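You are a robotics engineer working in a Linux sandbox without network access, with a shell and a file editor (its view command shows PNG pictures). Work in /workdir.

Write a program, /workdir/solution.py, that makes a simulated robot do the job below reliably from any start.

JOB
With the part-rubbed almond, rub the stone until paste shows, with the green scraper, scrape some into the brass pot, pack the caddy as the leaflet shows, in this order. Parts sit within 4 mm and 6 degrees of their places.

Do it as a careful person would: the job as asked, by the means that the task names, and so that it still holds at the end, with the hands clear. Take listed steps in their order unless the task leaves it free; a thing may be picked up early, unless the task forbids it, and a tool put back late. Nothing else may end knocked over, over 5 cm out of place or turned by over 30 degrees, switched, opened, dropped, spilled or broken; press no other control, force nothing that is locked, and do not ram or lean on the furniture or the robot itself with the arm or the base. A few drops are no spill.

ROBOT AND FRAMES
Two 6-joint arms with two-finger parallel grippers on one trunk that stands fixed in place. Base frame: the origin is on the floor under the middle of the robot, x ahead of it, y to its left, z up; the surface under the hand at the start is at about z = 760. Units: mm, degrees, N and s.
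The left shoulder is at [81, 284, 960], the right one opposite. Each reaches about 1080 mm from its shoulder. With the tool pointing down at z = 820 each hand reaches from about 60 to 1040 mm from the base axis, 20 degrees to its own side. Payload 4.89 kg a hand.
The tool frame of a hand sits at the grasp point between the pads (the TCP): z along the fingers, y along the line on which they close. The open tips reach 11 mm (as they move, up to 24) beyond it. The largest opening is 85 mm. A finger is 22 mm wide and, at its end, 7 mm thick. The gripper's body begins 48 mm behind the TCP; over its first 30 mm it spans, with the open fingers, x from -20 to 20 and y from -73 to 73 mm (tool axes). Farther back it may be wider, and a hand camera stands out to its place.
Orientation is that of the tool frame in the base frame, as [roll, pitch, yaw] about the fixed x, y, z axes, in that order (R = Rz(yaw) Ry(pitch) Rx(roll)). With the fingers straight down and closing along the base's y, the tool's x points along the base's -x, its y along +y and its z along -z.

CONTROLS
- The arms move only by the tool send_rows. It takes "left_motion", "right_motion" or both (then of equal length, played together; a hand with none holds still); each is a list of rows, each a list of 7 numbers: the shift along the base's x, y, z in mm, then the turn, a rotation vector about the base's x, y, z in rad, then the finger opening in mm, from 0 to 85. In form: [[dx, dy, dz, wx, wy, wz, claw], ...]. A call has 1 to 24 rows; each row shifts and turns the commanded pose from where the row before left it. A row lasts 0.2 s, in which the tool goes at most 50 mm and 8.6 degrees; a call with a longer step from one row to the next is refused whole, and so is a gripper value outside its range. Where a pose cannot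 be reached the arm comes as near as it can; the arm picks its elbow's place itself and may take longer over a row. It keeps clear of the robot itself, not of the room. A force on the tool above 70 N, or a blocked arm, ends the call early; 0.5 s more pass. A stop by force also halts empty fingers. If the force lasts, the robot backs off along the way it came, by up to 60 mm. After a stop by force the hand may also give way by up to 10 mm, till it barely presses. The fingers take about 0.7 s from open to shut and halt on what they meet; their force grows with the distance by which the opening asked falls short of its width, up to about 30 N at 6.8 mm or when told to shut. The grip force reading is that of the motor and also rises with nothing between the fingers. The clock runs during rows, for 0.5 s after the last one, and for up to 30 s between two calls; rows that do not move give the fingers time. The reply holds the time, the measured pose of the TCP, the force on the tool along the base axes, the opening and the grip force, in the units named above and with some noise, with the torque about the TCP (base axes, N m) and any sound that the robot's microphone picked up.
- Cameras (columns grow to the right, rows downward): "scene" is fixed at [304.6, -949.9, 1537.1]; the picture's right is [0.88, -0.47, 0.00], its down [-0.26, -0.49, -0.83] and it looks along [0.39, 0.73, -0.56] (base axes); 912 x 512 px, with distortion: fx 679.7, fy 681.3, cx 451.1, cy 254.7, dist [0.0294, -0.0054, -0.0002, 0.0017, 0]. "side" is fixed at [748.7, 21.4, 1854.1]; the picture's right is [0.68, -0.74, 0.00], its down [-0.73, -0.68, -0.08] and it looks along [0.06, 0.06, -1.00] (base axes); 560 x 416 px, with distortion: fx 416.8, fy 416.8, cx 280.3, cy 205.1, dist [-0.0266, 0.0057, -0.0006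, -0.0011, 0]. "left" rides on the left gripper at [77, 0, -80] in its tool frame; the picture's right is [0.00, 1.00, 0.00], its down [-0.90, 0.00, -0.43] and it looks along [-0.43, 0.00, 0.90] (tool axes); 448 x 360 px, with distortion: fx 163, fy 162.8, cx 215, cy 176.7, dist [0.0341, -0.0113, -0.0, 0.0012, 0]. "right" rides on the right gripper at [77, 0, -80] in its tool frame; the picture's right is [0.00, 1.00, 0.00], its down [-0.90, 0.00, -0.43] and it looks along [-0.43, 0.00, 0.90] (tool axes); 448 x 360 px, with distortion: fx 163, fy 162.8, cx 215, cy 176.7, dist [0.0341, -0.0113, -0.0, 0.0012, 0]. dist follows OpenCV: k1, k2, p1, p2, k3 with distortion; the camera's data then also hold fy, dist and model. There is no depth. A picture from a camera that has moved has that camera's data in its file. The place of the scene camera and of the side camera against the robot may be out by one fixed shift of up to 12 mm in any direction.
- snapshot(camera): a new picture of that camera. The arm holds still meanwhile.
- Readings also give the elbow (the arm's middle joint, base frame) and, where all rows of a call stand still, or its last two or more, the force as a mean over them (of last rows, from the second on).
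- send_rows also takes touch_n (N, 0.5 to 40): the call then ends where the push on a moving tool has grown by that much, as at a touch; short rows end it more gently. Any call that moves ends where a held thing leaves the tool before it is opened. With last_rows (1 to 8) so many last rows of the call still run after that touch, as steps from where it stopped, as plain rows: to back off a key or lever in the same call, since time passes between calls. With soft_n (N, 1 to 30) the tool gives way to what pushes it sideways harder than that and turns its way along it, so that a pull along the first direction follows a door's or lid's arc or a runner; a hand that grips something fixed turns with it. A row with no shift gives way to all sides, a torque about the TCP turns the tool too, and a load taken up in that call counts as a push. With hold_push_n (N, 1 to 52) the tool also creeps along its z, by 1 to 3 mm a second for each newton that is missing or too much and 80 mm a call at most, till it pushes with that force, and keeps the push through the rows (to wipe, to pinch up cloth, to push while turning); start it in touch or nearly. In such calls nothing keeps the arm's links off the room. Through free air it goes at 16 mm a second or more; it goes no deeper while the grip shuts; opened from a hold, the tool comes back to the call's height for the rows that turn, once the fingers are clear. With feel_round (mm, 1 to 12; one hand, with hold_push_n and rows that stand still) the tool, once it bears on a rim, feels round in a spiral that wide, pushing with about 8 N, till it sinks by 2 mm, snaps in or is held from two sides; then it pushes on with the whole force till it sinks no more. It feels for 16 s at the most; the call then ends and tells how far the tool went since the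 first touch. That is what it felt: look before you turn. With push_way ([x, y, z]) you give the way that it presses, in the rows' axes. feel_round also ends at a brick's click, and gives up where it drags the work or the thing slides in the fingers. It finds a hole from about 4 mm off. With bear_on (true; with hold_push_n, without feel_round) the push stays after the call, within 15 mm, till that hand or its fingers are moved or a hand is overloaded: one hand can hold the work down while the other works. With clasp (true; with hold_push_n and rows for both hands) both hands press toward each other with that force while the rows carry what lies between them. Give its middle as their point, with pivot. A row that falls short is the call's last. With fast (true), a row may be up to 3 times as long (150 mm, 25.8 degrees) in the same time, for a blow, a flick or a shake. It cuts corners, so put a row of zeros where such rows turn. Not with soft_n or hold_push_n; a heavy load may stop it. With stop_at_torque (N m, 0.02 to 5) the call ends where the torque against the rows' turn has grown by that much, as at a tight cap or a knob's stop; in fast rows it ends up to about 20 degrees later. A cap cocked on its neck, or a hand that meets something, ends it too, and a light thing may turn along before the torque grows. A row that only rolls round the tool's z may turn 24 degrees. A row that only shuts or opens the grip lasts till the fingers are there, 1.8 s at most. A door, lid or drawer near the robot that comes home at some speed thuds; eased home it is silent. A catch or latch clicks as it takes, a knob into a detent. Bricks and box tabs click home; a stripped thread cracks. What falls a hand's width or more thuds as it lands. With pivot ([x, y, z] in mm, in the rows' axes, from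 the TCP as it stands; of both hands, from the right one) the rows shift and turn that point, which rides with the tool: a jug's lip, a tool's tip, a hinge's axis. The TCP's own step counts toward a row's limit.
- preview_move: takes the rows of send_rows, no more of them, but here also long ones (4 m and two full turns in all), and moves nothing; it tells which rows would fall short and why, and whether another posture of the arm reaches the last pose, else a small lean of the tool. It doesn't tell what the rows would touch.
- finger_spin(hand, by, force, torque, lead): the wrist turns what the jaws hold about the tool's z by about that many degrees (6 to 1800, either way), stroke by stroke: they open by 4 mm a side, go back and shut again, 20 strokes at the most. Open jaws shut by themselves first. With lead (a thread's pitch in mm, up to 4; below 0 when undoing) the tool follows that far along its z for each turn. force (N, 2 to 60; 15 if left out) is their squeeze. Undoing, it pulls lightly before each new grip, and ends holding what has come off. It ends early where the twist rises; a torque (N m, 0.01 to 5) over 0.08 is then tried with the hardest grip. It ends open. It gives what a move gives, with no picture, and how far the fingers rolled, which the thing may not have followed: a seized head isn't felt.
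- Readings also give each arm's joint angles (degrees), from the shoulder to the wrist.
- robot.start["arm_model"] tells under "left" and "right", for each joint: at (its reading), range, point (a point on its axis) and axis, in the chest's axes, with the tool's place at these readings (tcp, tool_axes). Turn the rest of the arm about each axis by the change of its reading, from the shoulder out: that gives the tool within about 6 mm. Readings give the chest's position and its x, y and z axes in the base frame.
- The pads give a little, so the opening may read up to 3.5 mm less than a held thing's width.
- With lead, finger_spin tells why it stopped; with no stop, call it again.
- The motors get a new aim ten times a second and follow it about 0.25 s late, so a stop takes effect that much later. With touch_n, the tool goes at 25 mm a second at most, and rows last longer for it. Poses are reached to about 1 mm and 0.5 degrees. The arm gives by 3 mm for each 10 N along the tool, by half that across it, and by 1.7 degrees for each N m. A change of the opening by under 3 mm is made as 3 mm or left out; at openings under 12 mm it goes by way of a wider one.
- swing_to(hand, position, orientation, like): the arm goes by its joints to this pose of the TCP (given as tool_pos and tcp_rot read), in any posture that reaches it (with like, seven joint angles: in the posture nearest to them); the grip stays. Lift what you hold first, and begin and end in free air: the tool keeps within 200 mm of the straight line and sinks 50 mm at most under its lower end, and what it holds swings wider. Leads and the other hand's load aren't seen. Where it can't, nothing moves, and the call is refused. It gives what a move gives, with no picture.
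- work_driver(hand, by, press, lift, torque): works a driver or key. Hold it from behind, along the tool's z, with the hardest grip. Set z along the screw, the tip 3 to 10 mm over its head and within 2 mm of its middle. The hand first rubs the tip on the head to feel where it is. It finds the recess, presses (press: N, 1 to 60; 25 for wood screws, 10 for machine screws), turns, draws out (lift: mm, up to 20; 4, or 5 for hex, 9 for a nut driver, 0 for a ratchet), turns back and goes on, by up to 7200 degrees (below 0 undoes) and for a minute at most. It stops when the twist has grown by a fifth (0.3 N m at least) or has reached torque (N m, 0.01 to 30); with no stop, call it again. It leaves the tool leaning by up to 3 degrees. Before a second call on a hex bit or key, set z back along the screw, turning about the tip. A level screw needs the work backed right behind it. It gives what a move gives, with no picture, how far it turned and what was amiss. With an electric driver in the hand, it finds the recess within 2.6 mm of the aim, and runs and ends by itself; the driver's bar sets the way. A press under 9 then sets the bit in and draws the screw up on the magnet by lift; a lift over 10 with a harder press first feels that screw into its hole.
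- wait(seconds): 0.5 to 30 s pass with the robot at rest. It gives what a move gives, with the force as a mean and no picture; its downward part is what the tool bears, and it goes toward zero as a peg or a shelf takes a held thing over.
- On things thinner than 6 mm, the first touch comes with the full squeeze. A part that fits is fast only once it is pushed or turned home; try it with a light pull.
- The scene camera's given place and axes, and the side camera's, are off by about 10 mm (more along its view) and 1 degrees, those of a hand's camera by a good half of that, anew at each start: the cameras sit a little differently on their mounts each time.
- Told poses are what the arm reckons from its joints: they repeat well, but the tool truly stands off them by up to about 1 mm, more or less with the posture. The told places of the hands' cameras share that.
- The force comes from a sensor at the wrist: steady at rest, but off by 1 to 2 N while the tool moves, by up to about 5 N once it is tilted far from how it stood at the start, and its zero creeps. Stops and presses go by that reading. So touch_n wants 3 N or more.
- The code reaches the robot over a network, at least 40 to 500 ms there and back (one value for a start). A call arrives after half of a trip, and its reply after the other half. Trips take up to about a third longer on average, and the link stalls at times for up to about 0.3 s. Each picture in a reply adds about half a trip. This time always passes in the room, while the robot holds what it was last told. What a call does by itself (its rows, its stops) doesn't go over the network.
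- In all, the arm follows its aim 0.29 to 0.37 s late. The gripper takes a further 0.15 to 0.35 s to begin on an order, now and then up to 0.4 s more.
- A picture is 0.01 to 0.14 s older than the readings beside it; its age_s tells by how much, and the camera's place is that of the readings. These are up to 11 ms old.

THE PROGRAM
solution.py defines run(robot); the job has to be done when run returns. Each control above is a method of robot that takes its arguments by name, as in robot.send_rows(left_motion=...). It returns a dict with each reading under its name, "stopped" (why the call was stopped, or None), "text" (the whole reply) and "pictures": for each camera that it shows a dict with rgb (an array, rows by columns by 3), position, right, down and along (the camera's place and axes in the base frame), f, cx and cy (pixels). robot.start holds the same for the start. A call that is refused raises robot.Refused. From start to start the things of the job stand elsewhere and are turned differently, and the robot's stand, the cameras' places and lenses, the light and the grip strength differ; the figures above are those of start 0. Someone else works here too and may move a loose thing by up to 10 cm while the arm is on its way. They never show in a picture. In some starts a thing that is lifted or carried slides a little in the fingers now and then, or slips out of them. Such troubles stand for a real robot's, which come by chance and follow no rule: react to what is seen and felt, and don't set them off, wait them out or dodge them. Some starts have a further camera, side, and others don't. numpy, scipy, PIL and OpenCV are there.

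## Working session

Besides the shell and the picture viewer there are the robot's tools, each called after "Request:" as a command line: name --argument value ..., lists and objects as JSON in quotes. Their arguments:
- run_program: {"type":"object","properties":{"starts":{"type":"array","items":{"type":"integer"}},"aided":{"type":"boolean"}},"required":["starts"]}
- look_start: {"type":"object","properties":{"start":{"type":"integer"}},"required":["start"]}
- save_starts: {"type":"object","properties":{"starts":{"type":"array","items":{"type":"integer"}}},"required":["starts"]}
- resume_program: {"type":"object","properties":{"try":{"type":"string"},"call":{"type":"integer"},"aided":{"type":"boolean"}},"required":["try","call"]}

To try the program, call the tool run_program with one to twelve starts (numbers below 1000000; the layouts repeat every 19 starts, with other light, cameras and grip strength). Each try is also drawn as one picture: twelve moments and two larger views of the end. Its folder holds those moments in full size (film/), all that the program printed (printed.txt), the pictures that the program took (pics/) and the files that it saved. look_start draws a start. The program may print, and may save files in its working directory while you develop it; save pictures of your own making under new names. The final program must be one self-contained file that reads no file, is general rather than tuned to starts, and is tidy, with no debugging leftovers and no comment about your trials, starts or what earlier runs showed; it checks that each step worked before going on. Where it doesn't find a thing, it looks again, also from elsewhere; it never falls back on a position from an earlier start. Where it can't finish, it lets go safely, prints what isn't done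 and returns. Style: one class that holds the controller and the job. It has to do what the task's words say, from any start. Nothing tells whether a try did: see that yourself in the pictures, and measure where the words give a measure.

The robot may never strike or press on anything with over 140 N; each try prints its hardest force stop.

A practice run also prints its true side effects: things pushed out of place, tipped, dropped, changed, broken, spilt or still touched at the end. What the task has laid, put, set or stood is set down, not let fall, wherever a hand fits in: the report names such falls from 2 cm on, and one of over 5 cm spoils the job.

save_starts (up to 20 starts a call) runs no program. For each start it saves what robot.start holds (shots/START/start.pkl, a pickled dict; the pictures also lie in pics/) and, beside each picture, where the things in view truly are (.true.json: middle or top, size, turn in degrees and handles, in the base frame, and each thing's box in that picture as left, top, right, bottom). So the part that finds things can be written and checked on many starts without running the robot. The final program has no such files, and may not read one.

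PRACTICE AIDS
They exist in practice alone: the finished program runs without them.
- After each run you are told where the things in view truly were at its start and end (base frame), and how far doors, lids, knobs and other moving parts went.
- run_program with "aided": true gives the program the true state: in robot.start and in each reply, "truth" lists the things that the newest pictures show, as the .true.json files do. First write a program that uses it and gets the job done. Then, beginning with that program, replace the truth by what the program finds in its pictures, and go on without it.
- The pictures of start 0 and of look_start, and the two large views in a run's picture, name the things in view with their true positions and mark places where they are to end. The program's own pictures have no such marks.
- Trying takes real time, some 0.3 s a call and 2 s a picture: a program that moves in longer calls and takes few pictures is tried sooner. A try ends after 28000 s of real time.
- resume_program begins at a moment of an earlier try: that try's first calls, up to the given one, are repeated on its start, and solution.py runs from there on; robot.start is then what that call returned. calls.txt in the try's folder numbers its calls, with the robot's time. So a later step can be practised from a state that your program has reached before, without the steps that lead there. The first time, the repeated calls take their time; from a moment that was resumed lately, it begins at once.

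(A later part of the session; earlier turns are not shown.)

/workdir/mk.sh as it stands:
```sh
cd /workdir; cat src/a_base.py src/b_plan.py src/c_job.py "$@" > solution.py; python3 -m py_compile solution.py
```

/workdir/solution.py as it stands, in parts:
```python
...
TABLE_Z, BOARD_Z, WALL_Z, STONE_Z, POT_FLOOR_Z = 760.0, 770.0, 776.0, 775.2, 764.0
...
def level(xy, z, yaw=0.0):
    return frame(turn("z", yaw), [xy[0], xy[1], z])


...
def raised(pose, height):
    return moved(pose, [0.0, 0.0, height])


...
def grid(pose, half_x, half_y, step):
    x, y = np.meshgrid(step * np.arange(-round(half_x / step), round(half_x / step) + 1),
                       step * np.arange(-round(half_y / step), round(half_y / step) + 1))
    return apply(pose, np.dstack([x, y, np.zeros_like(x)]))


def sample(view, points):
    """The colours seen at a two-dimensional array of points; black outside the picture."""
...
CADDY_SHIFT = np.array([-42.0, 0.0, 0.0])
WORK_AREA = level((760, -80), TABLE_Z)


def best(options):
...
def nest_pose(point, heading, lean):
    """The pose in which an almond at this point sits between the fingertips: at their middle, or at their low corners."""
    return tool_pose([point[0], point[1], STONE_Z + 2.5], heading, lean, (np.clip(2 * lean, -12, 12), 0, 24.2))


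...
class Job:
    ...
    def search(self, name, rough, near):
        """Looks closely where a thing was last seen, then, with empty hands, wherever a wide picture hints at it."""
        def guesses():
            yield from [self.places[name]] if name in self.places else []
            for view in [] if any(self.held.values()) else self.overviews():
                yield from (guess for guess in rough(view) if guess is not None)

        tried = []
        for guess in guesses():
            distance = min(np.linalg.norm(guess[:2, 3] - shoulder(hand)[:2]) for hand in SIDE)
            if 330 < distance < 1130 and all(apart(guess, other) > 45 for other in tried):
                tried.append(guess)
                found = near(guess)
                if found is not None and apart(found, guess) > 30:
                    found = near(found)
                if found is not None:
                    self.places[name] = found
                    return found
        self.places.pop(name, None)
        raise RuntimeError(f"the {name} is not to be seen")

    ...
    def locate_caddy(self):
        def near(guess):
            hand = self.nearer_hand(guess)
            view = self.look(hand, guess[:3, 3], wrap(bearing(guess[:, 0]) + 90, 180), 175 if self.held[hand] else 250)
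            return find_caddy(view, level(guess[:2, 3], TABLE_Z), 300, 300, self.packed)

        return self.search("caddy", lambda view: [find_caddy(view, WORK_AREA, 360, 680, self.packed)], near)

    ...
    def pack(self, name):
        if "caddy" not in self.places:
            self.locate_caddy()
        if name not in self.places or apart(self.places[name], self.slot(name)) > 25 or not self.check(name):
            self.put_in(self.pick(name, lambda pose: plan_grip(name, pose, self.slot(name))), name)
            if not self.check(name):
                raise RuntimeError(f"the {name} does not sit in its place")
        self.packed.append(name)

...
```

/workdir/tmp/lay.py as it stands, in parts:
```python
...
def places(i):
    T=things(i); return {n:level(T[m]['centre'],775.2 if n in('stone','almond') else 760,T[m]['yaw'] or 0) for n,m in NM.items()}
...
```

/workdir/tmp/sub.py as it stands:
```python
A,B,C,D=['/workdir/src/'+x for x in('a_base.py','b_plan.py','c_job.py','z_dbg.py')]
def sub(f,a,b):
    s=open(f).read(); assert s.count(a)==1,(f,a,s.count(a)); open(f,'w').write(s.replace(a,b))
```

Request:
run_program --starts '[4,12,8]' --aided true

```text
start 4: the program ran to its end; ended at 357 s after 158 calls; force stops 0; side effects: none; picture: runs/063_start4/film.png
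truly, at the start (base frame, mm): part-rubbed almond middle [884.0, -7.0, 779.0], turned 166.0 degrees; rubbing stone middle [882.0, 8.0, 769.0], turned -72.0 degrees; green scraper middle [600.0, 193.0, 767.0], turned -10.0 degrees; brass pot middle [818.0, -152.0, 773.0], turned -70.0 degrees; teak caddy middle [613.0, -37.0, 769.0], turned -70.0 degrees; face-pack spatula middle [710.0, -356.0, 764.0], turned 107.0 degrees; sandalwood stick middle [592.0, 259.0, 768.0], turned 7.0 degrees; turmeric root middle [630.0, 319.0, 767.0], turned 33.0 degrees; nutmeg middle [639.0, 373.0, 769.0], turned 23.0 degrees; pot lid middle [661.0, -251.0, 773.0], turned -91.0 degrees; almond middle [745.0, 349.0, 764.0], turned 34.0 degrees; almond middle [780.0, 269.0, 768.0], turned 109.0 degrees; almond middle [749.0, 202.0, 764.0], turned -46.0 degrees; wide steel bowl middle [795.0, 266.0, 776.0], turned -86.0 degrees; almond middle [797.0, 282.0, 768.0], turned 84.0 degrees; almond middle [796.0, 252.0, 768.0], turned -66.0 degrees
truly, at the end (base frame, mm): part-rubbed almond middle [884.0, -7.0, 779.0], turned 166.0 degrees; rubbing stone middle [882.0, 8.0, 769.0], turned -72.0 degrees; green scraper middle [517.0, 227.0, 767.0], turned -13.0 degrees; brass pot middle [818.0, -152.0, 773.0], turned -70.0 degrees; teak caddy middle [613.0, -37.0, 769.0], turned -70.0 degrees; face-pack spatula middle [710.0, -356.0, 764.0], turned 107.0 degrees; sandalwood stick middle [592.0, 259.0, 768.0], turned 7.0 degrees; turmeric root middle [630.0, 319.0, 767.0], turned 33.0 degrees; nutmeg middle [639.0, 373.0, 769.0], turned 23.0 degrees; pot lid middle [661.0, -251.0, 773.0], turned -91.0 degrees; almond middle [749.0, 202.0, 764.0], turned -46.0 degrees; almond middle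 [745.0, 349.0, 764.0], turned 34.0 degrees; almond middle [780.0, 269.0, 768.0], turned 109.0 degrees; wide steel bowl middle [795.0, 266.0, 776.0], turned -86.0 degrees; almond middle [796.0, 252.0, 768.0], turned -66.0 degrees; almond middle [797.0, 282.0, 768.0], turned 84.0 degrees
truly, parts that move: left table drawer slides from 0 (shut) to 300 (open) mm: 0 at the start, 0 to 0 on the way, 0 at the end
dropped 49 [519.0, 226.0, 767.0] -14.0 0
dropped 92 [504.0, 172.0, 769.0] -19.0 90
after 158 [517.0, 227.0, 767.0] -13.0 0

start 12: the program ran to its end; ended at 181 s after 79 calls; force stops 0; side effects: none; picture: runs/063_start12/film.png
truly, at the start (base frame, mm): part-rubbed almond middle [806.0, -218.0, 779.0], turned 145.0 degrees; rubbing stone middle [809.0, -204.0, 769.0], turned -93.0 degrees; green scraper middle [518.0, 16.0, 767.0], turned 95.0 degrees; brass pot middle [716.0, -367.0, 773.0], turned -85.0 degrees; teak caddy middle [561.0, -224.0, 769.0], turned -99.0 degrees; face-pack spatula middle [527.0, -519.0, 764.0], turned 95.0 degrees; sandalwood stick middle [608.0, 44.0, 768.0], turned 6.0 degrees; turmeric root middle [605.0, 128.0, 767.0], turned -15.0 degrees; nutmeg middle [582.0, 177.0, 769.0], turned 13.0 degrees; pot lid middle [620.0, -447.0, 773.0], turned -91.0 degrees; almond middle [700.0, 4.0, 764.0], turned -52.0 degrees; almond middle [737.0, 67.0, 768.0], turned 103.0 degrees; almond middle [711.0, 151.0, 764.0], turned 28.0 degrees; small steel bowl middle [735.0, -466.0, 775.0], turned -92.0 degrees; wide steel bowl middle [753.0, 63.0, 776.0], turned -92.0 degrees; almond middle [752.0, 49.0, 768.0], turned -72.0 degrees
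truly, at the end (base frame, mm): part-rubbed almond middle [806.0, -218.0, 779.0], turned 145.0 degrees; rubbing stone middle [809.0, -204.0, 769.0], turned -93.0 degrees; green scraper middle [517.0, 15.0, 767.0], turned 95.0 degrees; brass pot middle [716.0, -367.0, 773.0], turned -85.0 degrees; teak caddy middle [561.0, -224.0, 769.0], turned -99.0 degrees; face-pack spatula middle [527.0, -519.0, 764.0], turned 95.0 degrees; sandalwood stick middle [608.0, 44.0, 768.0], turned 6.0 degrees; turmeric root middle [605.0, 128.0, 767.0], turned -15.0 degrees; nutmeg middle [582.0, 177.0, 769.0], turned 13.0 degrees; pot lid middle [620.0, -447.0, 773.0], turned -91.0 degrees; almond middle [700.0, 4.0, 764.0], turned -52.0 degrees; almond middle [737.0, 67.0, 768.0], turned 103.0 degrees; almond middle [752.0, 49.0, 768.0], turned -72.0 degrees; wide steel bowl middle [753.0, 63.0, 776.0], turned -92.0 degrees; almond middle [756.0, 79.0, 768.0], turned 78.0 degrees; almond middle [711.0, 151.0, 764.0], turned 28.0 degrees
dropped 35 [519.0, 15.0, 769.0] 74.0 90
after 79 [517.0, 15.0, 767.0] 95.0 0

start 8: the program ran to its end; ended at 189 s after 80 calls; force stops 0; side effects: none; picture: runs/063_start8/film.png
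truly, at the start (base frame, mm): part-rubbed almond middle [933.0, -2.0, 779.0], turned 143.0 degrees; rubbing stone middle [937.0, 12.0, 769.0], turned -95.0 degrees; green scraper middle [657.0, 200.0, 767.0], turned 0.0 degrees; brass pot middle [809.0, -135.0, 773.0], turned -100.0 degrees; teak caddy middle [676.0, -18.0, 769.0], turned -84.0 degrees; face-pack spatula middle [683.0, -356.0, 764.0], turned -155.0 degrees; sandalwood stick middle [701.0, 253.0, 768.0], turned 10.0 degrees; turmeric root middle [731.0, 310.0, 767.0], turned -33.0 degrees; nutmeg middle [716.0, 366.0, 769.0], turned 0.0 degrees; pot lid middle [685.0, -228.0, 773.0], turned -97.0 degrees; almond middle [820.0, 190.0, 764.0], turned -51.0 degrees; almond middle [829.0, 337.0, 764.0], turned 29.0 degrees; almond middle [856.0, 253.0, 768.0], turned 104.0 degrees; wide steel bowl middle [872.0, 250.0, 776.0], turned -91.0 degrees; almond middle [871.0, 236.0, 768.0], turned -71.0 degrees; almond middle [875.0, 265.0, 768.0], turned 79.0 degrees
truly, at the end (base frame, mm): part-rubbed almond middle [933.0, -2.0, 779.0], turned 143.0 degrees; rubbing stone middle [937.0, 12.0, 769.0], turned -95.0 degrees; green scraper middle [656.0, 199.0, 767.0], turned 0.0 degrees; brass pot middle [809.0, -135.0, 773.0], turned -100.0 degrees; teak caddy middle [676.0, -18.0, 769.0], turned -84.0 degrees; face-pack spatula middle [683.0, -356.0, 764.0], turned -155.0 degrees; sandalwood stick middle [701.0, 253.0, 768.0], turned 10.0 degrees; turmeric root middle [731.0, 310.0, 767.0], turned -33.0 degrees; nutmeg middle [716.0, 366.0, 769.0], turned 0.0 degrees; pot lid middle [685.0, -228.0, 773.0], turned -97.0 degrees; almond middle [820.0, 190.0, 764.0], turned -51.0 degrees; almond middle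 [856.0, 253.0, 768.0], turned 104.0 degrees; almond middle [829.0, 337.0, 764.0], turned 29.0 degrees; almond middle [871.0, 236.0, 768.0], turned -71.0 degrees; wide steel bowl middle [872.0, 250.0, 776.0], turned -91.0 degrees; almond middle [875.0, 265.0, 768.0], turned 79.0 degrees
truly, parts that move: right table drawer slides from 0 (shut) to 300 (open) mm: 0 at the start, 0 to 0 on the way, 0 at the end
dropped 35 [660.0, 202.0, 769.0] -20.0 90
after 80 [656.0, 199.0, 767.0] 0.0 0
```

```bash
cd /workdir && cat > tmp/e7.py <<'E'
from sub import *
sub(C,'''        self.places.pop(name, None)
''','')
sub(C,'''        if "caddy" not in self.places:
            self.locate_caddy()
''','''        if self.setbacks:
            self.locate_caddy()
''')
E
cd tmp && python3 e7.py && cd .. && sh mk.sh && awk 'length>120{print FILENAME":"FNR": "$0}' src/[abc]_*.py; python3 -m pyflakes solution.py 2>&1 | head
```

```text
src/a_base.py:517:     """Whether the held scraper's handle ends where it should; it does not once the scraper has tipped in the fingers."""
src/a_base.py:547:         body, wood = sample(view, grid(raised(slot, 12), 6, 5, 1)), sample(view, grid(caddy @ level((3, 25), 10), 10, 15, 1))
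src/b_plan.py:49:     """The pose that sets the fingertips on the stone near its edge at the bearing `place`, the hand leaning to `side`."""
src/b_plan.py:81:     """The pose in which an almond at this point sits between the fingertips: at their middle, or at their low corners."""
src/b_plan.py:95:             poses = [raised(nest_pose(point, plan.heading, plan.lean), height) for point in points for height in (0, 20)]
src/c_job.py:193:         for x, y in ((600, -250), (600, 200), (760, -150), (740, 350), (480, -550), (450, 450), (720, -600), (450, -50)):
python3.13: No module named pyflakes
```

```bash
cd /workdir && cat > tmp/e8.py <<'E'
from sub import *
sub(A,"it does not once the scraper has tipped in the fingers.","it does not once it has tipped in the fingers.")
sub(A,'''        body, wood = sample(view, grid(raised(slot, 12), 6, 5, 1)), sample(view, grid(caddy @ level((3, 25), 10), 10, 15, 1))
''','''        body = sample(view, grid(raised(slot, 12), 6, 5, 1))
        wood = sample(view, grid(caddy @ level((3, 25), 10), 10, 15, 1))
''')
sub(B,"The pose that sets the fingertips on the stone near its edge at the bearing `place`, the hand leaning to `side`.","The pose that sets the fingertips near the stone's edge at the bearing `place`, the hand leaning to `side`.")
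sub(B,"sits between the fingertips: at their middle, or at their low corners.","sits between the fingertips: at their middle or low corners.")
sub(B,"poses = [raised(nest_pose(point, plan.heading, plan.lean), height) for point in points for height in (0, 20)]","poses = [raised(nest_pose(point, plan.heading, plan.lean), up) for point in points for up in (0, 20)]")
sub(C,"        for x, y in ((600, -250), (600, 200), (760, -150), (740, 350), (480, -550), (450, 450), (720, -600), (450, -50)):","        for x, y in LOOKOUTS:")
sub(B,"WORK_AREA = level((760, -80), TABLE_Z)\n","WORK_AREA = level((760, -80), TABLE_Z)\nLOOKOUTS = (600, -250), (600, 200), (760, -150), (740, 350), (480, -550), (450, 450), (720, -600), (450, -50)\n")
E
cd tmp && python3 e8.py && cd .. && sh mk.sh && awk 'length>120{print FILENAME":"FNR": "$0}' src/[abc]_*.py; wc -l solution.py; cp solution.py tmp/build_064.py
```

```text
1423 solution.py
```

Request:
run_program --starts '[200,201,202,203,204,205,206,207,208,209]'

```text
start 200: the program ran to its end; ended at 880 s after 333 calls; force stops 0; side effects: none; picture: runs/064_start200/film.png
truly, at the start (base frame, mm): part-rubbed almond middle [846.0, -130.0, 779.0], turned 137.0 degrees; rubbing stone middle [851.0, -116.0, 769.0], turned -101.0 degrees; green scraper middle [667.0, 83.0, 767.0], turned -9.0 degrees; brass pot middle [816.0, -266.0, 773.0], turned -95.0 degrees; teak caddy middle [616.0, -126.0, 769.0], turned -111.0 degrees; face-pack spatula middle [676.0, -447.0, 764.0], turned 173.0 degrees; sandalwood stick middle [605.0, 152.0, 768.0], turned 31.0 degrees; turmeric root middle [657.0, 216.0, 767.0], turned -3.0 degrees; nutmeg middle [669.0, 285.0, 769.0], turned 5.0 degrees; pot lid middle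 [664.0, -343.0, 773.0], turned -95.0 degrees; almond middle [763.0, 100.0, 764.0], turned -50.0 degrees; almond middle [768.0, 247.0, 764.0], turned 30.0 degrees; almond middle [798.0, 165.0, 768.0], turned 105.0 degrees; wide steel bowl middle [814.0, 161.0, 776.0], turned -90.0 degrees; almond middle [814.0, 147.0, 768.0], turned -70.0 degrees; almond middle [816.0, 177.0, 768.0], turned 80.0 degrees
truly, at the end (base frame, mm): part-rubbed almond middle [833.0, -149.0, 779.0], turned 139.0 degrees; rubbing stone middle [854.0, -118.0, 769.0], turned -101.0 degrees; green scraper middle [646.0, -53.0, 777.0], turned -111.0 degrees; brass pot middle [588.0, -232.0, 783.0], turned -96.0 degrees; teak caddy middle [616.0, -126.0, 769.0], turned -111.0 degrees; face-pack spatula middle [682.0, -70.0, 774.0], turned -110.0 degrees; sandalwood stick middle [615.0, -24.0, 778.0], turned -111.0 degrees; turmeric root middle [580.0, -117.0, 777.0], turned -111.0 degrees; nutmeg middle [627.0, -175.0, 779.0], turned -112.0 degrees; pot lid middle [588.0, -232.0, 803.0], turned -95.0 degrees; right table drawer middle [648.0, -429.0, 645.0], slid to 0.0 (shut 0.0, open 300.0); hand mirror middle [807.0, 486.0, 766.0], turned -82.0 degrees; lid middle [871.0, -583.0, 800.0], turned -90.0 degrees
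truly, parts that move: right table drawer slides from 0 (shut) to 300 (open) mm: 0 at the start, 0 to 0 on the way, 0 at the end
Done.

start 201: the program ran to its end; ended at 786 s after 353 calls; force stops 0; side effects: none; picture: runs/064_start201/film.png
truly, at the start (base frame, mm): part-rubbed almond middle [850.0, 43.0, 779.0], turned -173.0 degrees; rubbing stone middle [843.0, 56.0, 769.0], turned -51.0 degrees; green scraper middle [520.0, 149.0, 767.0], turned -153.0 degrees; brass pot middle [737.0, -158.0, 773.0], turned -104.0 degrees; teak caddy middle [603.0, -62.0, 769.0], turned -88.0 degrees; face-pack spatula middle [651.0, -345.0, 764.0], turned 8.0 degrees; sandalwood stick middle [560.0, 254.0, 768.0], turned -163.0 degrees; turmeric root middle [599.0, 316.0, 767.0], turned -17.0 degrees; nutmeg middle [592.0, 366.0, 769.0], turned -10.0 degrees; pot lid middle [688.0, -268.0, 773.0], turned -71.0 degrees; almond middle [689.0, 350.0, 764.0], turned 37.0 degrees; almond middle [728.0, 271.0, 768.0], turned 112.0 degrees; wide steel bowl middle [744.0, 270.0, 776.0], turned -83.0 degrees; almond middle [701.0, 203.0, 764.0], turned -43.0 degrees; almond middle [745.0, 286.0, 768.0], turned 87.0 degrees; almond middle [746.0, 256.0, 768.0], turned -63.0 degrees
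truly, at the end (base frame, mm): part-rubbed almond middle [856.0, 20.0, 779.0], turned -170.0 degrees; rubbing stone middle [845.0, 56.0, 769.0], turned -51.0 degrees; green scraper middle [602.0, 18.0, 777.0], turned -88.0 degrees; brass pot middle [619.0, -170.0, 783.0], turned -102.0 degrees; teak caddy middle [603.0, -62.0, 769.0], turned -88.0 degrees; face-pack spatula middle [642.0, 14.0, 774.0], turned -88.0 degrees; sandalwood stick middle [563.0, 32.0, 778.0], turned 92.0 degrees; turmeric root middle [566.0, -69.0, 777.0], turned -88.0 degrees; nutmeg middle [633.0, -102.0, 779.0], turned -89.0 degrees; pot lid middle [620.0, -170.0, 803.0], turned -72.0 degrees; hand mirror middle [701.0, 592.0, 766.0], turned -75.0 degrees; almond middle [689.0, 350.0, 764.0], turned 37.0 degrees
Done.

start 202: the program ran to its end; ended at 750 s after 338 calls; force stops 0; side effects: none; picture: runs/064_start202/film.png
truly, at the start (base frame, mm): part-rubbed almond middle [806.0, -218.0, 779.0], turned 145.0 degrees; rubbing stone middle [809.0, -204.0, 769.0], turned -93.0 degrees; green scraper middle [518.0, 16.0, 767.0], turned 95.0 degrees; brass pot middle [716.0, -367.0, 773.0], turned -85.0 degrees; teak caddy middle [561.0, -224.0, 769.0], turned -99.0 degrees; face-pack spatula middle [527.0, -519.0, 764.0], turned 95.0 degrees; sandalwood stick middle [608.0, 44.0, 768.0], turned 6.0 degrees; turmeric root middle [605.0, 128.0, 767.0], turned -15.0 degrees; nutmeg middle [582.0, 177.0, 769.0], turned 13.0 degrees; pot lid middle [620.0, -447.0, 773.0], turned -91.0 degrees; almond middle [737.0, 67.0, 768.0], turned 103.0 degrees; almond middle [700.0, 4.0, 764.0], turned -52.0 degrees; wide steel bowl middle [753.0, 63.0, 776.0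], turned -92.0 degrees; almond middle [711.0, 151.0, 764.0], turned 28.0 degrees; almond middle [752.0, 49.0, 768.0], turned -72.0 degrees; almond middle [756.0, 79.0, 768.0], turned 78.0 degrees
truly, at the end (base frame, mm): part-rubbed almond middle [797.0, -237.0, 779.0], turned 147.0 degrees; rubbing stone middle [812.0, -205.0, 769.0], turned -93.0 degrees; green scraper middle [575.0, -146.0, 777.0], turned -99.0 degrees; brass pot middle [556.0, -333.0, 783.0], turned -84.0 degrees; teak caddy middle [561.0, -224.0, 769.0], turned -99.0 degrees; face-pack spatula middle [612.0, -157.0, 774.0], turned -98.0 degrees; sandalwood stick middle [538.0, -124.0, 778.0], turned -99.0 degrees; turmeric root middle [524.0, -224.0, 777.0], turned -98.0 degrees; nutmeg middle [582.0, -268.0, 779.0], turned -100.0 degrees; pot lid middle [557.0, -334.0, 803.0], turned -91.0 degrees; small steel bowl middle [735.0, -466.0, 775.0], turned -92.0 degrees; teaspoon middle [741.0, -597.0, 767.0], turned -6.0 degrees; lid middle [784.0, -683.0, 800.0], turned -92.0 degrees; little glass jar middle [784.0, -683.0, 781.0], turned -92.0 degrees; sponge middle [738.0, -842.0, 776.0]; hand mirror middle [758.0, 388.0, 766.0], turned -84.0 degrees
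Done.

start 203: the program ran to its end; ended at 823 s after 351 calls; force stops 0; side effects: none; picture: runs/064_start203/film.png
truly, at the start (base frame, mm): part-rubbed almond middle [886.0, -120.0, 779.0], turned 136.0 degrees; rubbing stone middle [892.0, -106.0, 769.0], turned -102.0 degrees; green scraper middle [664.0, 46.0, 767.0], turned 155.0 degrees; brass pot middle [835.0, -297.0, 773.0], turned -98.0 degrees; teak caddy middle [643.0, -166.0, 769.0], turned -113.0 degrees; face-pack spatula middle [704.0, -491.0, 764.0], turned 0.0 degrees; sandalwood stick middle [676.0, 114.0, 768.0], turned 177.0 degrees; turmeric root middle [706.0, 183.0, 767.0], turned 5.0 degrees; nutmeg middle [699.0, 224.0, 769.0], turned -16.0 degrees; pot lid middle [699.0, -404.0, 773.0], turned -99.0 degrees; small steel bowl middle [837.0, -414.0, 775.0], turned -90.0 degrees; almond middle [790.0, 202.0, 764.0], turned 30.0 degrees; almond middle [785.0, 55.0, 764.0], turned -50.0 degrees; almond middle [820.0, 120.0, 768.0], turned 105.0 degrees; wide steel bowl middle [835.0, 116.0, 776.0], turned -90.0 degrees; almond middle [838.0, 132.0, 768.0], turned 80.0 degrees
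truly, at the end (base frame, mm): part-rubbed almond middle [874.0, -138.0, 779.0], turned 141.0 degrees; rubbing stone middle [894.0, -106.0, 769.0], turned -101.0 degrees; green scraper middle [675.0, -94.0, 777.0], turned -113.0 degrees; brass pot middle [612.0, -270.0, 783.0], turned -100.0 degrees; teak caddy middle [643.0, -166.0, 769.0], turned -113.0 degrees; face-pack spatula middle [709.0, -114.0, 774.0], turned -113.0 degrees; sandalwood stick middle [646.0, -65.0, 778.0], turned 67.0 degrees; turmeric root middle [607.0, -155.0, 777.0], turned -113.0 degrees; nutmeg middle [653.0, -215.0, 779.0], turned -114.0 degrees; pot lid middle [613.0, -270.0, 803.0], turned -99.0 degrees; right table drawer middle [669.0, -474.0, 645.0], slid to 0.0 (shut 0.0, open 300.0)
truly, parts that move: left table drawer slides from 0 (shut) to 300 (open) mm: 0 at the start, 0 to 0 on the way, 0 at the end; right table drawer slides from 0 (shut) to 300 (open) mm: 0 at the start, 0 to 0 on the way, 0 at the end
Done.

start 204: the program ran to its end; ended at 453 s after 211 calls; force stops 0; side effects: none; picture: runs/064_start204/film.png
truly, at the start (base frame, mm): part-rubbed almond middle [924.0, -33.0, 779.0], turned 116.0 degrees; rubbing stone middle [934.0, -22.0, 769.0], turned -122.0 degrees; green scraper middle [645.0, 119.0, 767.0], turned 168.0 degrees; brass pot middle [808.0, -229.0, 773.0], turned -96.0 degrees; teak caddy middle [675.0, -73.0, 769.0], turned -89.0 degrees; face-pack spatula middle [703.0, -404.0, 764.0], turned 4.0 degrees; sandalwood stick middle [652.0, 184.0, 768.0], turned 178.0 degrees; turmeric root middle [688.0, 270.0, 767.0], turned 11.0 degrees; nutmeg middle [720.0, 310.0, 769.0], turned 12.0 degrees;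 pot lid middle [703.0, -315.0, 773.0], turned -95.0 degrees; almond middle [811.0, 292.0, 764.0], turned 32.0 degrees; almond middle [843.0, 210.0, 768.0], turned 107.0 degrees; almond middle [810.0, 145.0, 764.0], turned -48.0 degrees; wide steel bowl middle [858.0, 207.0, 776.0], turned -88.0 degrees; almond middle [861.0, 223.0, 768.0], turned 82.0 degrees; almond middle [859.0, 193.0, 768.0], turned -68.0 degrees
truly, at the end (base frame, mm): part-rubbed almond middle [924.0, -33.0, 779.0], turned 116.0 degrees; rubbing stone middle [934.0, -22.0, 769.0], turned -122.0 degrees; green scraper middle [645.0, 119.0, 767.0], turned 168.0 degrees; brass pot middle [808.0, -229.0, 773.0], turned -96.0 degrees; teak caddy middle [675.0, -73.0, 769.0], turned -89.0 degrees; face-pack spatula middle [703.0, -404.0, 764.0], turned 4.0 degrees; sandalwood stick middle [652.0, 184.0, 768.0], turned 178.0 degrees; turmeric root middle [688.0, 270.0, 767.0], turned 11.0 degrees; nutmeg middle [720.0, 310.0, 769.0], turned 12.0 degrees; pot lid middle [703.0, -315.0, 773.0], turned -95.0 degrees
Trying to find the caddy: the caddy's lettering does not agree between the pictures
Trying to find the caddy: the caddy's lettering does not agree between the pictures
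Trying to find the caddy: the caddy's lettering does not agree between the pictures
Trying to find the caddy: the caddy's lettering does not agree between the pictures
Trying to find the caddy: the caddy's lettering does not agree between the pictures
Trying to find the caddy: the caddy's lettering does not agree between the pictures
Trying to find the caddy: the caddy's lettering does not agree between the pictures
Trying to find the caddy: the caddy's lettering does not agree between the pictures
Trying to find the caddy: the caddy's lettering does not agree between the pictures
Trying to find the caddy: the caddy's lettering does not agree between the pictures
Not done: find the caddy, rub the stone, scrape paste into the pot, put the stone back, pack the pot, pack the lid, pack the nutmeg, pack the turmeric, pack the sandalwood, pack the scraper, pack the spatula

start 205: the program ran to its end; ended at 946 s after 474 calls; force stops 0; side effects: none; picture: runs/064_start205/film.png
truly, at the start (base frame, mm): part-rubbed almond middle [853.0, -51.0, 779.0], turned 141.0 degrees; rubbing stone middle [857.0, -37.0, 769.0], turned -97.0 degrees; green scraper middle [602.0, 102.0, 767.0], turned -179.0 degrees; brass pot middle [791.0, -256.0, 773.0], turned -93.0 degrees; teak caddy middle [673.0, -91.0, 769.0], turned -92.0 degrees; face-pack spatula middle [603.0, -411.0, 764.0], turned -61.0 degrees; sandalwood stick middle [693.0, 171.0, 768.0], turned 13.0 degrees; turmeric root middle [692.0, 232.0, 767.0], turned -21.0 degrees; nutmeg middle [677.0, 284.0, 769.0], turned -14.0 degrees; pot lid middle [631.0, -293.0, 773.0], turned -86.0 degrees; small steel bowl middle [803.0, -340.0, 775.0], turned -93.0 degrees; almond middle [787.0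, 278.0, 764.0], turned 27.0 degrees; almond middle [812.0, 194.0, 768.0], turned 102.0 degrees; wide steel bowl middle [827.0, 189.0, 776.0], turned -93.0 degrees; almond middle [831.0, 205.0, 768.0], turned 77.0 degrees; almond middle [774.0, 131.0, 764.0], turned -53.0 degrees
truly, at the end (base frame, mm): part-rubbed almond middle [841.0, -68.0, 779.0], turned 143.0 degrees; rubbing stone middle [860.0, -37.0, 769.0], turned -97.0 degrees; green scraper middle [679.0, -13.0, 777.0], turned -92.0 degrees; brass pot middle [681.0, -200.0, 783.0], turned -96.0 degrees; teak caddy middle [673.0, -91.0, 769.0], turned -92.0 degrees; face-pack spatula middle [718.0, -18.0, 774.0], turned -93.0 degrees; sandalwood stick middle [641.0, 6.0, 778.0], turned -92.0 degrees; turmeric root middle [636.0, -95.0, 777.0], turned -92.0 degrees; nutmeg middle [699.0, -132.0, 779.0], turned -94.0 degrees; pot lid middle [681.0, -200.0, 803.0], turned -86.0 degrees; sponge middle [801.0, -715.0, 776.0]; lid middle [848.0, -557.0, 800.0], turned -93.0 degrees; right table drawer middle [633.0, -392.0, 645.0], slid to 0.0 (shut 0.0, open 300.0); little glass jar middle [848.0, -557.0, 781.0], turned -93.0 degrees; teaspoon middle [807.0, -470.0, 767.0], turned -7.0 degrees
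truly, parts that move: right table drawer slides from 0 (shut) to 300 (open) mm: 0 at the start, 0 to 0 on the way, 0 at the end
Trying to pack the pot: the pot cannot be taken as it lies
Done.

start 206: the program ran to its end; ended at 970 s after 423 calls; force stops 0; side effects: none; picture: runs/064_start206/film.png
truly, at the start (base frame, mm): part-rubbed almond middle [932.0, -37.0, 779.0], turned 136.0 degrees; rubbing stone middle [937.0, -23.0, 769.0], turned -102.0 degrees; green scraper middle [684.0, 168.0, 767.0], turned 6.0 degrees; brass pot middle [832.0, -174.0, 773.0], turned -98.0 degrees; teak caddy middle [709.0, -25.0, 769.0], turned -87.0 degrees; face-pack spatula middle [728.0, -348.0, 764.0], turned 178.0 degrees; sandalwood stick middle [717.0, 234.0, 768.0], turned 22.0 degrees; turmeric root middle [744.0, 306.0, 767.0], turned 9.0 degrees; nutmeg middle [682.0, 335.0, 769.0], turned 18.0 degrees; pot lid middle [733.0, -227.0, 773.0], turned -93.0 degrees; almond middle [822.0, 331.0, 764.0], turned 30.0 degrees; almond middle [818.0, 183.0, 764.0], turned -50.0 degrees; almond middle [852.0, 248.0, 768.0], turned 105.0 degrees; wide steel bowl middle [867.0, 245.0, 776.0], turned -90.0 degrees; almond middle [870.0, 261.0, 768.0], turned 80.0 degrees; almond middle [868.0, 231.0, 768.0], turned -70.0 degrees
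truly, at the end (base frame, mm): part-rubbed almond middle [917.0, -53.0, 779.0], turned 140.0 degrees; rubbing stone middle [936.0, -23.0, 769.0], turned -102.0 degrees; green scraper middle [707.0, 54.0, 777.0], turned -87.0 degrees; brass pot middle [727.0, -132.0, 783.0], turned -98.0 degrees; teak caddy middle [709.0, -25.0, 769.0], turned -87.0 degrees; face-pack spatula middle [746.0, 51.0, 774.0], turned -87.0 degrees; sandalwood stick middle [667.0, 69.0, 778.0], turned -87.0 degrees; turmeric root middle [672.0, -30.0, 777.0], turned -87.0 degrees; nutmeg middle [738.0, -64.0, 779.0], turned -88.0 degrees; pot lid middle [727.0, -132.0, 803.0], turned -93.0 degrees
Trying to pack the spatula: the spatula slipped out of the fingers
Done.

start 207: the program ran to its end; ended at 818 s after 374 calls; force stops 0; side effects: none; picture: runs/064_start207/film.png
truly, at the start (base frame, mm): part-rubbed almond middle [789.0, -202.0, 779.0], turned 149.0 degrees; rubbing stone middle [791.0, -188.0, 769.0], turned -89.0 degrees; green scraper middle [529.0, -42.0, 767.0], turned 14.0 degrees; brass pot middle [690.0, -403.0, 773.0], turned -92.0 degrees; teak caddy middle [582.0, -246.0, 769.0], turned -97.0 degrees; face-pack spatula middle [504.0, -569.0, 764.0], turned -110.0 degrees; sandalwood stick middle [592.0, 52.0, 768.0], turned 8.0 degrees; turmeric root middle [601.0, 101.0, 767.0], turned -5.0 degrees; nutmeg middle [579.0, 169.0, 769.0], turned -4.0 degrees; pot lid middle [584.0, -474.0, 773.0], turned -89.0 degrees; small steel bowl middle [720.0, -497.0, 775.0], turned -94.0 degrees; almond middle [713.0, 121.0, 764.0], turned 26.0 degrees; teaspoon middle [722.0, -628.0, 767.0], turned -8.0 degrees; almond middle [699.0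, -26.0, 764.0], turned -54.0 degrees; almond middle [737.0, 36.0, 768.0], turned 101.0 degrees; wide steel bowl middle [753.0, 32.0, 776.0], turned -94.0 degrees
truly, at the end (base frame, mm): part-rubbed almond middle [780.0, -222.0, 779.0], turned 153.0 degrees; rubbing stone middle [794.0, -189.0, 769.0], turned -89.0 degrees; green scraper middle [534.0, -150.0, 777.0], turned -95.0 degrees; brass pot middle [527.0, -338.0, 783.0], turned -99.0 degrees; teak caddy middle [524.0, -229.0, 769.0], turned -95.0 degrees; face-pack spatula middle [573.0, -158.0, 774.0], turned -95.0 degrees; sandalwood stick middle [496.0, -130.0, 778.0], turned -96.0 degrees; turmeric root middle [487.0, -229.0, 777.0], turned -95.0 degrees; nutmeg middle [548.0, -272.0, 779.0], turned -96.0 degrees; pot lid middle [527.0, -337.0, 803.0], turned -89.0 degrees; small steel bowl middle [720.0, -497.0, 775.0], turned -94.0 degrees; teaspoon middle [722.0, -628.0, 767.0], turned -8.0 degrees; right table drawer middle [548.0, -547.0, 645.0], slid to 0.0 (shut 0.0, open 300.0); lid middle [761.0, -715.0, 800.0], turned -94.0 degrees; little glass jar middle [761.0, -715.0, 781.0], turned -94.0 degrees; sponge middle [711.0, -872.0, 776.0]
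truly, parts that move: right table drawer slides from 0 (shut) to 300 (open) mm: 0 at the start, 0 to 0 on the way, 0 at the end; left table drawer slides from 0 (shut) to 300 (open) mm: 0 at the start, 0 to 0 on the way, 0 at the end
Trying to pack the pot: the pot slipped out of the fingers
Done.

start 208: the program ran to its end; ended at 787 s after 360 calls; force stops 0; side effects: none; picture: runs/064_start208/film.png
truly, at the start (base frame, mm): part-rubbed almond middle [904.0, -157.0, 779.0], turned 144.0 degrees; rubbing stone middle [908.0, -142.0, 769.0], turned -94.0 degrees; green scraper middle [713.0, 49.0, 767.0], turned 1.0 degrees; brass pot middle [876.0, -283.0, 773.0], turned -103.0 degrees; teak caddy middle [720.0, -130.0, 769.0], turned -87.0 degrees; face-pack spatula middle [720.0, -485.0, 764.0], turned -96.0 degrees; sandalwood stick middle [734.0, 108.0, 768.0], turned 149.0 degrees; turmeric root middle [728.0, 168.0, 767.0], turned -7.0 degrees; nutmeg middle [735.0, 241.0, 769.0], turned -13.0 degrees; pot lid middle [724.0, -365.0, 773.0], turned -100.0 degrees; small steel bowl middle [881.0, -403.0, 775.0], turned -89.0 degrees; fluted steel plate middle [908.0, -136.0, 771.0], turned -94.0 degrees; right table drawer middle [714.0, -466.0, 645.0], slid to 0.0 (shut 0.0, open 300.0); teaspoon middle [893.0, -533.0, 767.0], turned -3.0 degrees; almond middle [826.0, 212.0, 764.0], turned 31.0 degrees; almond middle [823.0, 65.0, 764.0], turned -49.0 degrees
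truly, at the end (base frame, mm): part-rubbed almond middle [894.0, -176.0, 779.0], turned 147.0 degrees; rubbing stone middle [910.0, -144.0, 769.0], turned -95.0 degrees; green scraper middle [719.0, -51.0, 777.0], turned -88.0 degrees; brass pot middle [737.0, -238.0, 783.0], turned -101.0 degrees; teak caddy middle [721.0, -130.0, 769.0], turned -87.0 degrees; face-pack spatula middle [758.0, -53.0, 774.0], turned -87.0 degrees; sandalwood stick middle [679.0, -36.0, 778.0], turned 92.0 degrees; turmeric root middle [684.0, -137.0, 777.0], turned -87.0 degrees; nutmeg middle [754.0, -169.0, 779.0], turned -86.0 degrees; pot lid middle [738.0, -237.0, 803.0], turned -100.0 degrees; right table drawer middle [714.0, -466.0, 645.0], slid to 0.0 (shut 0.0, open 300.0)
truly, parts that move: right table drawer slides from 0 (shut) to 300 (open) mm: 0 at the start, 0 to 0 on the way, 0 at the end
Done.

start 209: the program ran to its end; ended at 976 s after 353 calls; force stops 0; side effects: none; picture: runs/064_start209/film.png
truly, at the start (base frame, mm): part-rubbed almond middle [961.0, 70.0, 779.0], turned 171.0 degrees; rubbing stone middle [958.0, 85.0, 769.0], turned -67.0 degrees; green scraper middle [708.0, 241.0, 767.0], turned 0.0 degrees; brass pot middle [893.0, -111.0, 773.0], turned -72.0 degrees; teak caddy middle [707.0, 11.0, 769.0], turned -106.0 degrees; face-pack spatula middle [695.0, -299.0, 764.0], turned 83.0 degrees; sandalwood stick middle [670.0, 304.0, 768.0], turned 15.0 degrees; turmeric root middle [709.0, 370.0, 767.0], turned 26.0 degrees; nutmeg middle [697.0, 415.0, 769.0], turned -7.0 degrees; pot lid middle [798.0, -243.0, 773.0], turned -61.0 degrees
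truly, at the end (base frame, mm): part-rubbed almond middle [965.0, 121.0, 779.0], turned 170.0 degrees; rubbing stone middle [958.0, 86.0, 769.0], turned -73.0 degrees; green scraper middle [730.0, 86.0, 777.0], turned -106.0 degrees; brass pot middle [689.0, -97.0, 783.0], turned -72.0 degrees; teak caddy middle [707.0, 11.0, 769.0], turned -106.0 degrees; face-pack spatula middle [767.0, 72.0, 774.0], turned -106.0 degrees; sandalwood stick middle [697.0, 113.0, 778.0], turned -106.0 degrees; turmeric root middle [670.0, 17.0, 777.0], turned -105.0 degrees; nutmeg middle [723.0, -35.0, 779.0], turned -107.0 degrees; pot lid middle [690.0, -96.0, 803.0], turned -61.0 degrees
truly, parts that move: right table drawer slides from 0 (shut) to 300 (open) mm: 0 at the start, 0 to 0 on the way, 0 at the end; left table drawer slides from 0 (shut) to 300 (open) mm: 0 at the start, 0 to 0 on the way, 0 at the end
Done.
```

```bash
cd /workdir && ls && cat mk.sh && wc -l src/*.py && cat runs/064_start204/printed.txt && ls runs/064_start204/pics | head -60
```

```text
__pycache__
e17.py
e18.py
e19.py
e20.py
exp1.py
exp10.py
exp11.py
exp12.py
exp13.py
exp14.py
exp15.py
exp16.py
exp2.py
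exp3.py
exp4.py
exp5.py
exp6.py
exp7.py
exp8.py
exp9.py
head.py
lib0.py
log.txt
mk.sh
pics
runs
shots
solution.py
src
src_old5
src_old6
src_old9
start0
tmp
cd /workdir; cat src/a_base.py src/b_plan.py src/c_job.py "$@" > solution.py; python3 -m py_compile solution.py
  555 src/a_base.py
  141 src/b_plan.py
  727 src/c_job.py
   92 src/z_dbg.py
   27 src/z_plan.py
 1542 total
Trying to find the caddy: the caddy's lettering does not agree between the pictures
Trying to find the caddy: the caddy's lettering does not agree between the pictures
Trying to find the caddy: the caddy's lettering does not agree between the pictures
Trying to find the caddy: the caddy's lettering does not agree between the pictures
Trying to find the caddy: the caddy's lettering does not agree between the pictures
Trying to find the caddy: the caddy's lettering does not agree between the pictures
Trying to find the caddy: the caddy's lettering does not agree between the pictures
Trying to find the caddy: the caddy's lettering does not agree between the pictures
Trying to find the caddy: the caddy's lettering does not agree between the pictures
Trying to find the caddy: the caddy's lettering does not agree between the pictures
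Not done: find the caddy, rub the stone, scrape paste into the pot, put the stone back, pack the pot, pack the lid, pack the nutmeg, pack the turmeric, pack the sandalwood, pack the scraper, pack the spatula
000_left.json
000_left.png
000_right.json
000_right.png
000_scene.json
000_scene.png
000_side.json
000_side.png
004_right.json
004_right.png
008_left.json
008_left.png
010_left.json
010_left.png
013_left.json
013_left.png
015_left.json
015_left.png
019_right.json
019_right.png
022_right.json
022_right.png
024_right.json
024_right.png
027_right.json
027_right.png
031_right.json
031_right.png
035_left.json
035_left.png
037_left.json
037_left.png
040_left.json
040_left.png
042_left.json
042_left.png
046_right.json
046_right.png
049_right.json
049_right.png
051_right.json
051_right.png
054_right.json
054_right.png
058_right.json
058_right.png
062_left.json
062_left.png
064_left.json
064_left.png
067_left.json
067_left.png
069_left.json
069_left.png
073_right.json
073_right.png
076_right.json
076_right.png
078_right.json
078_right.png
```

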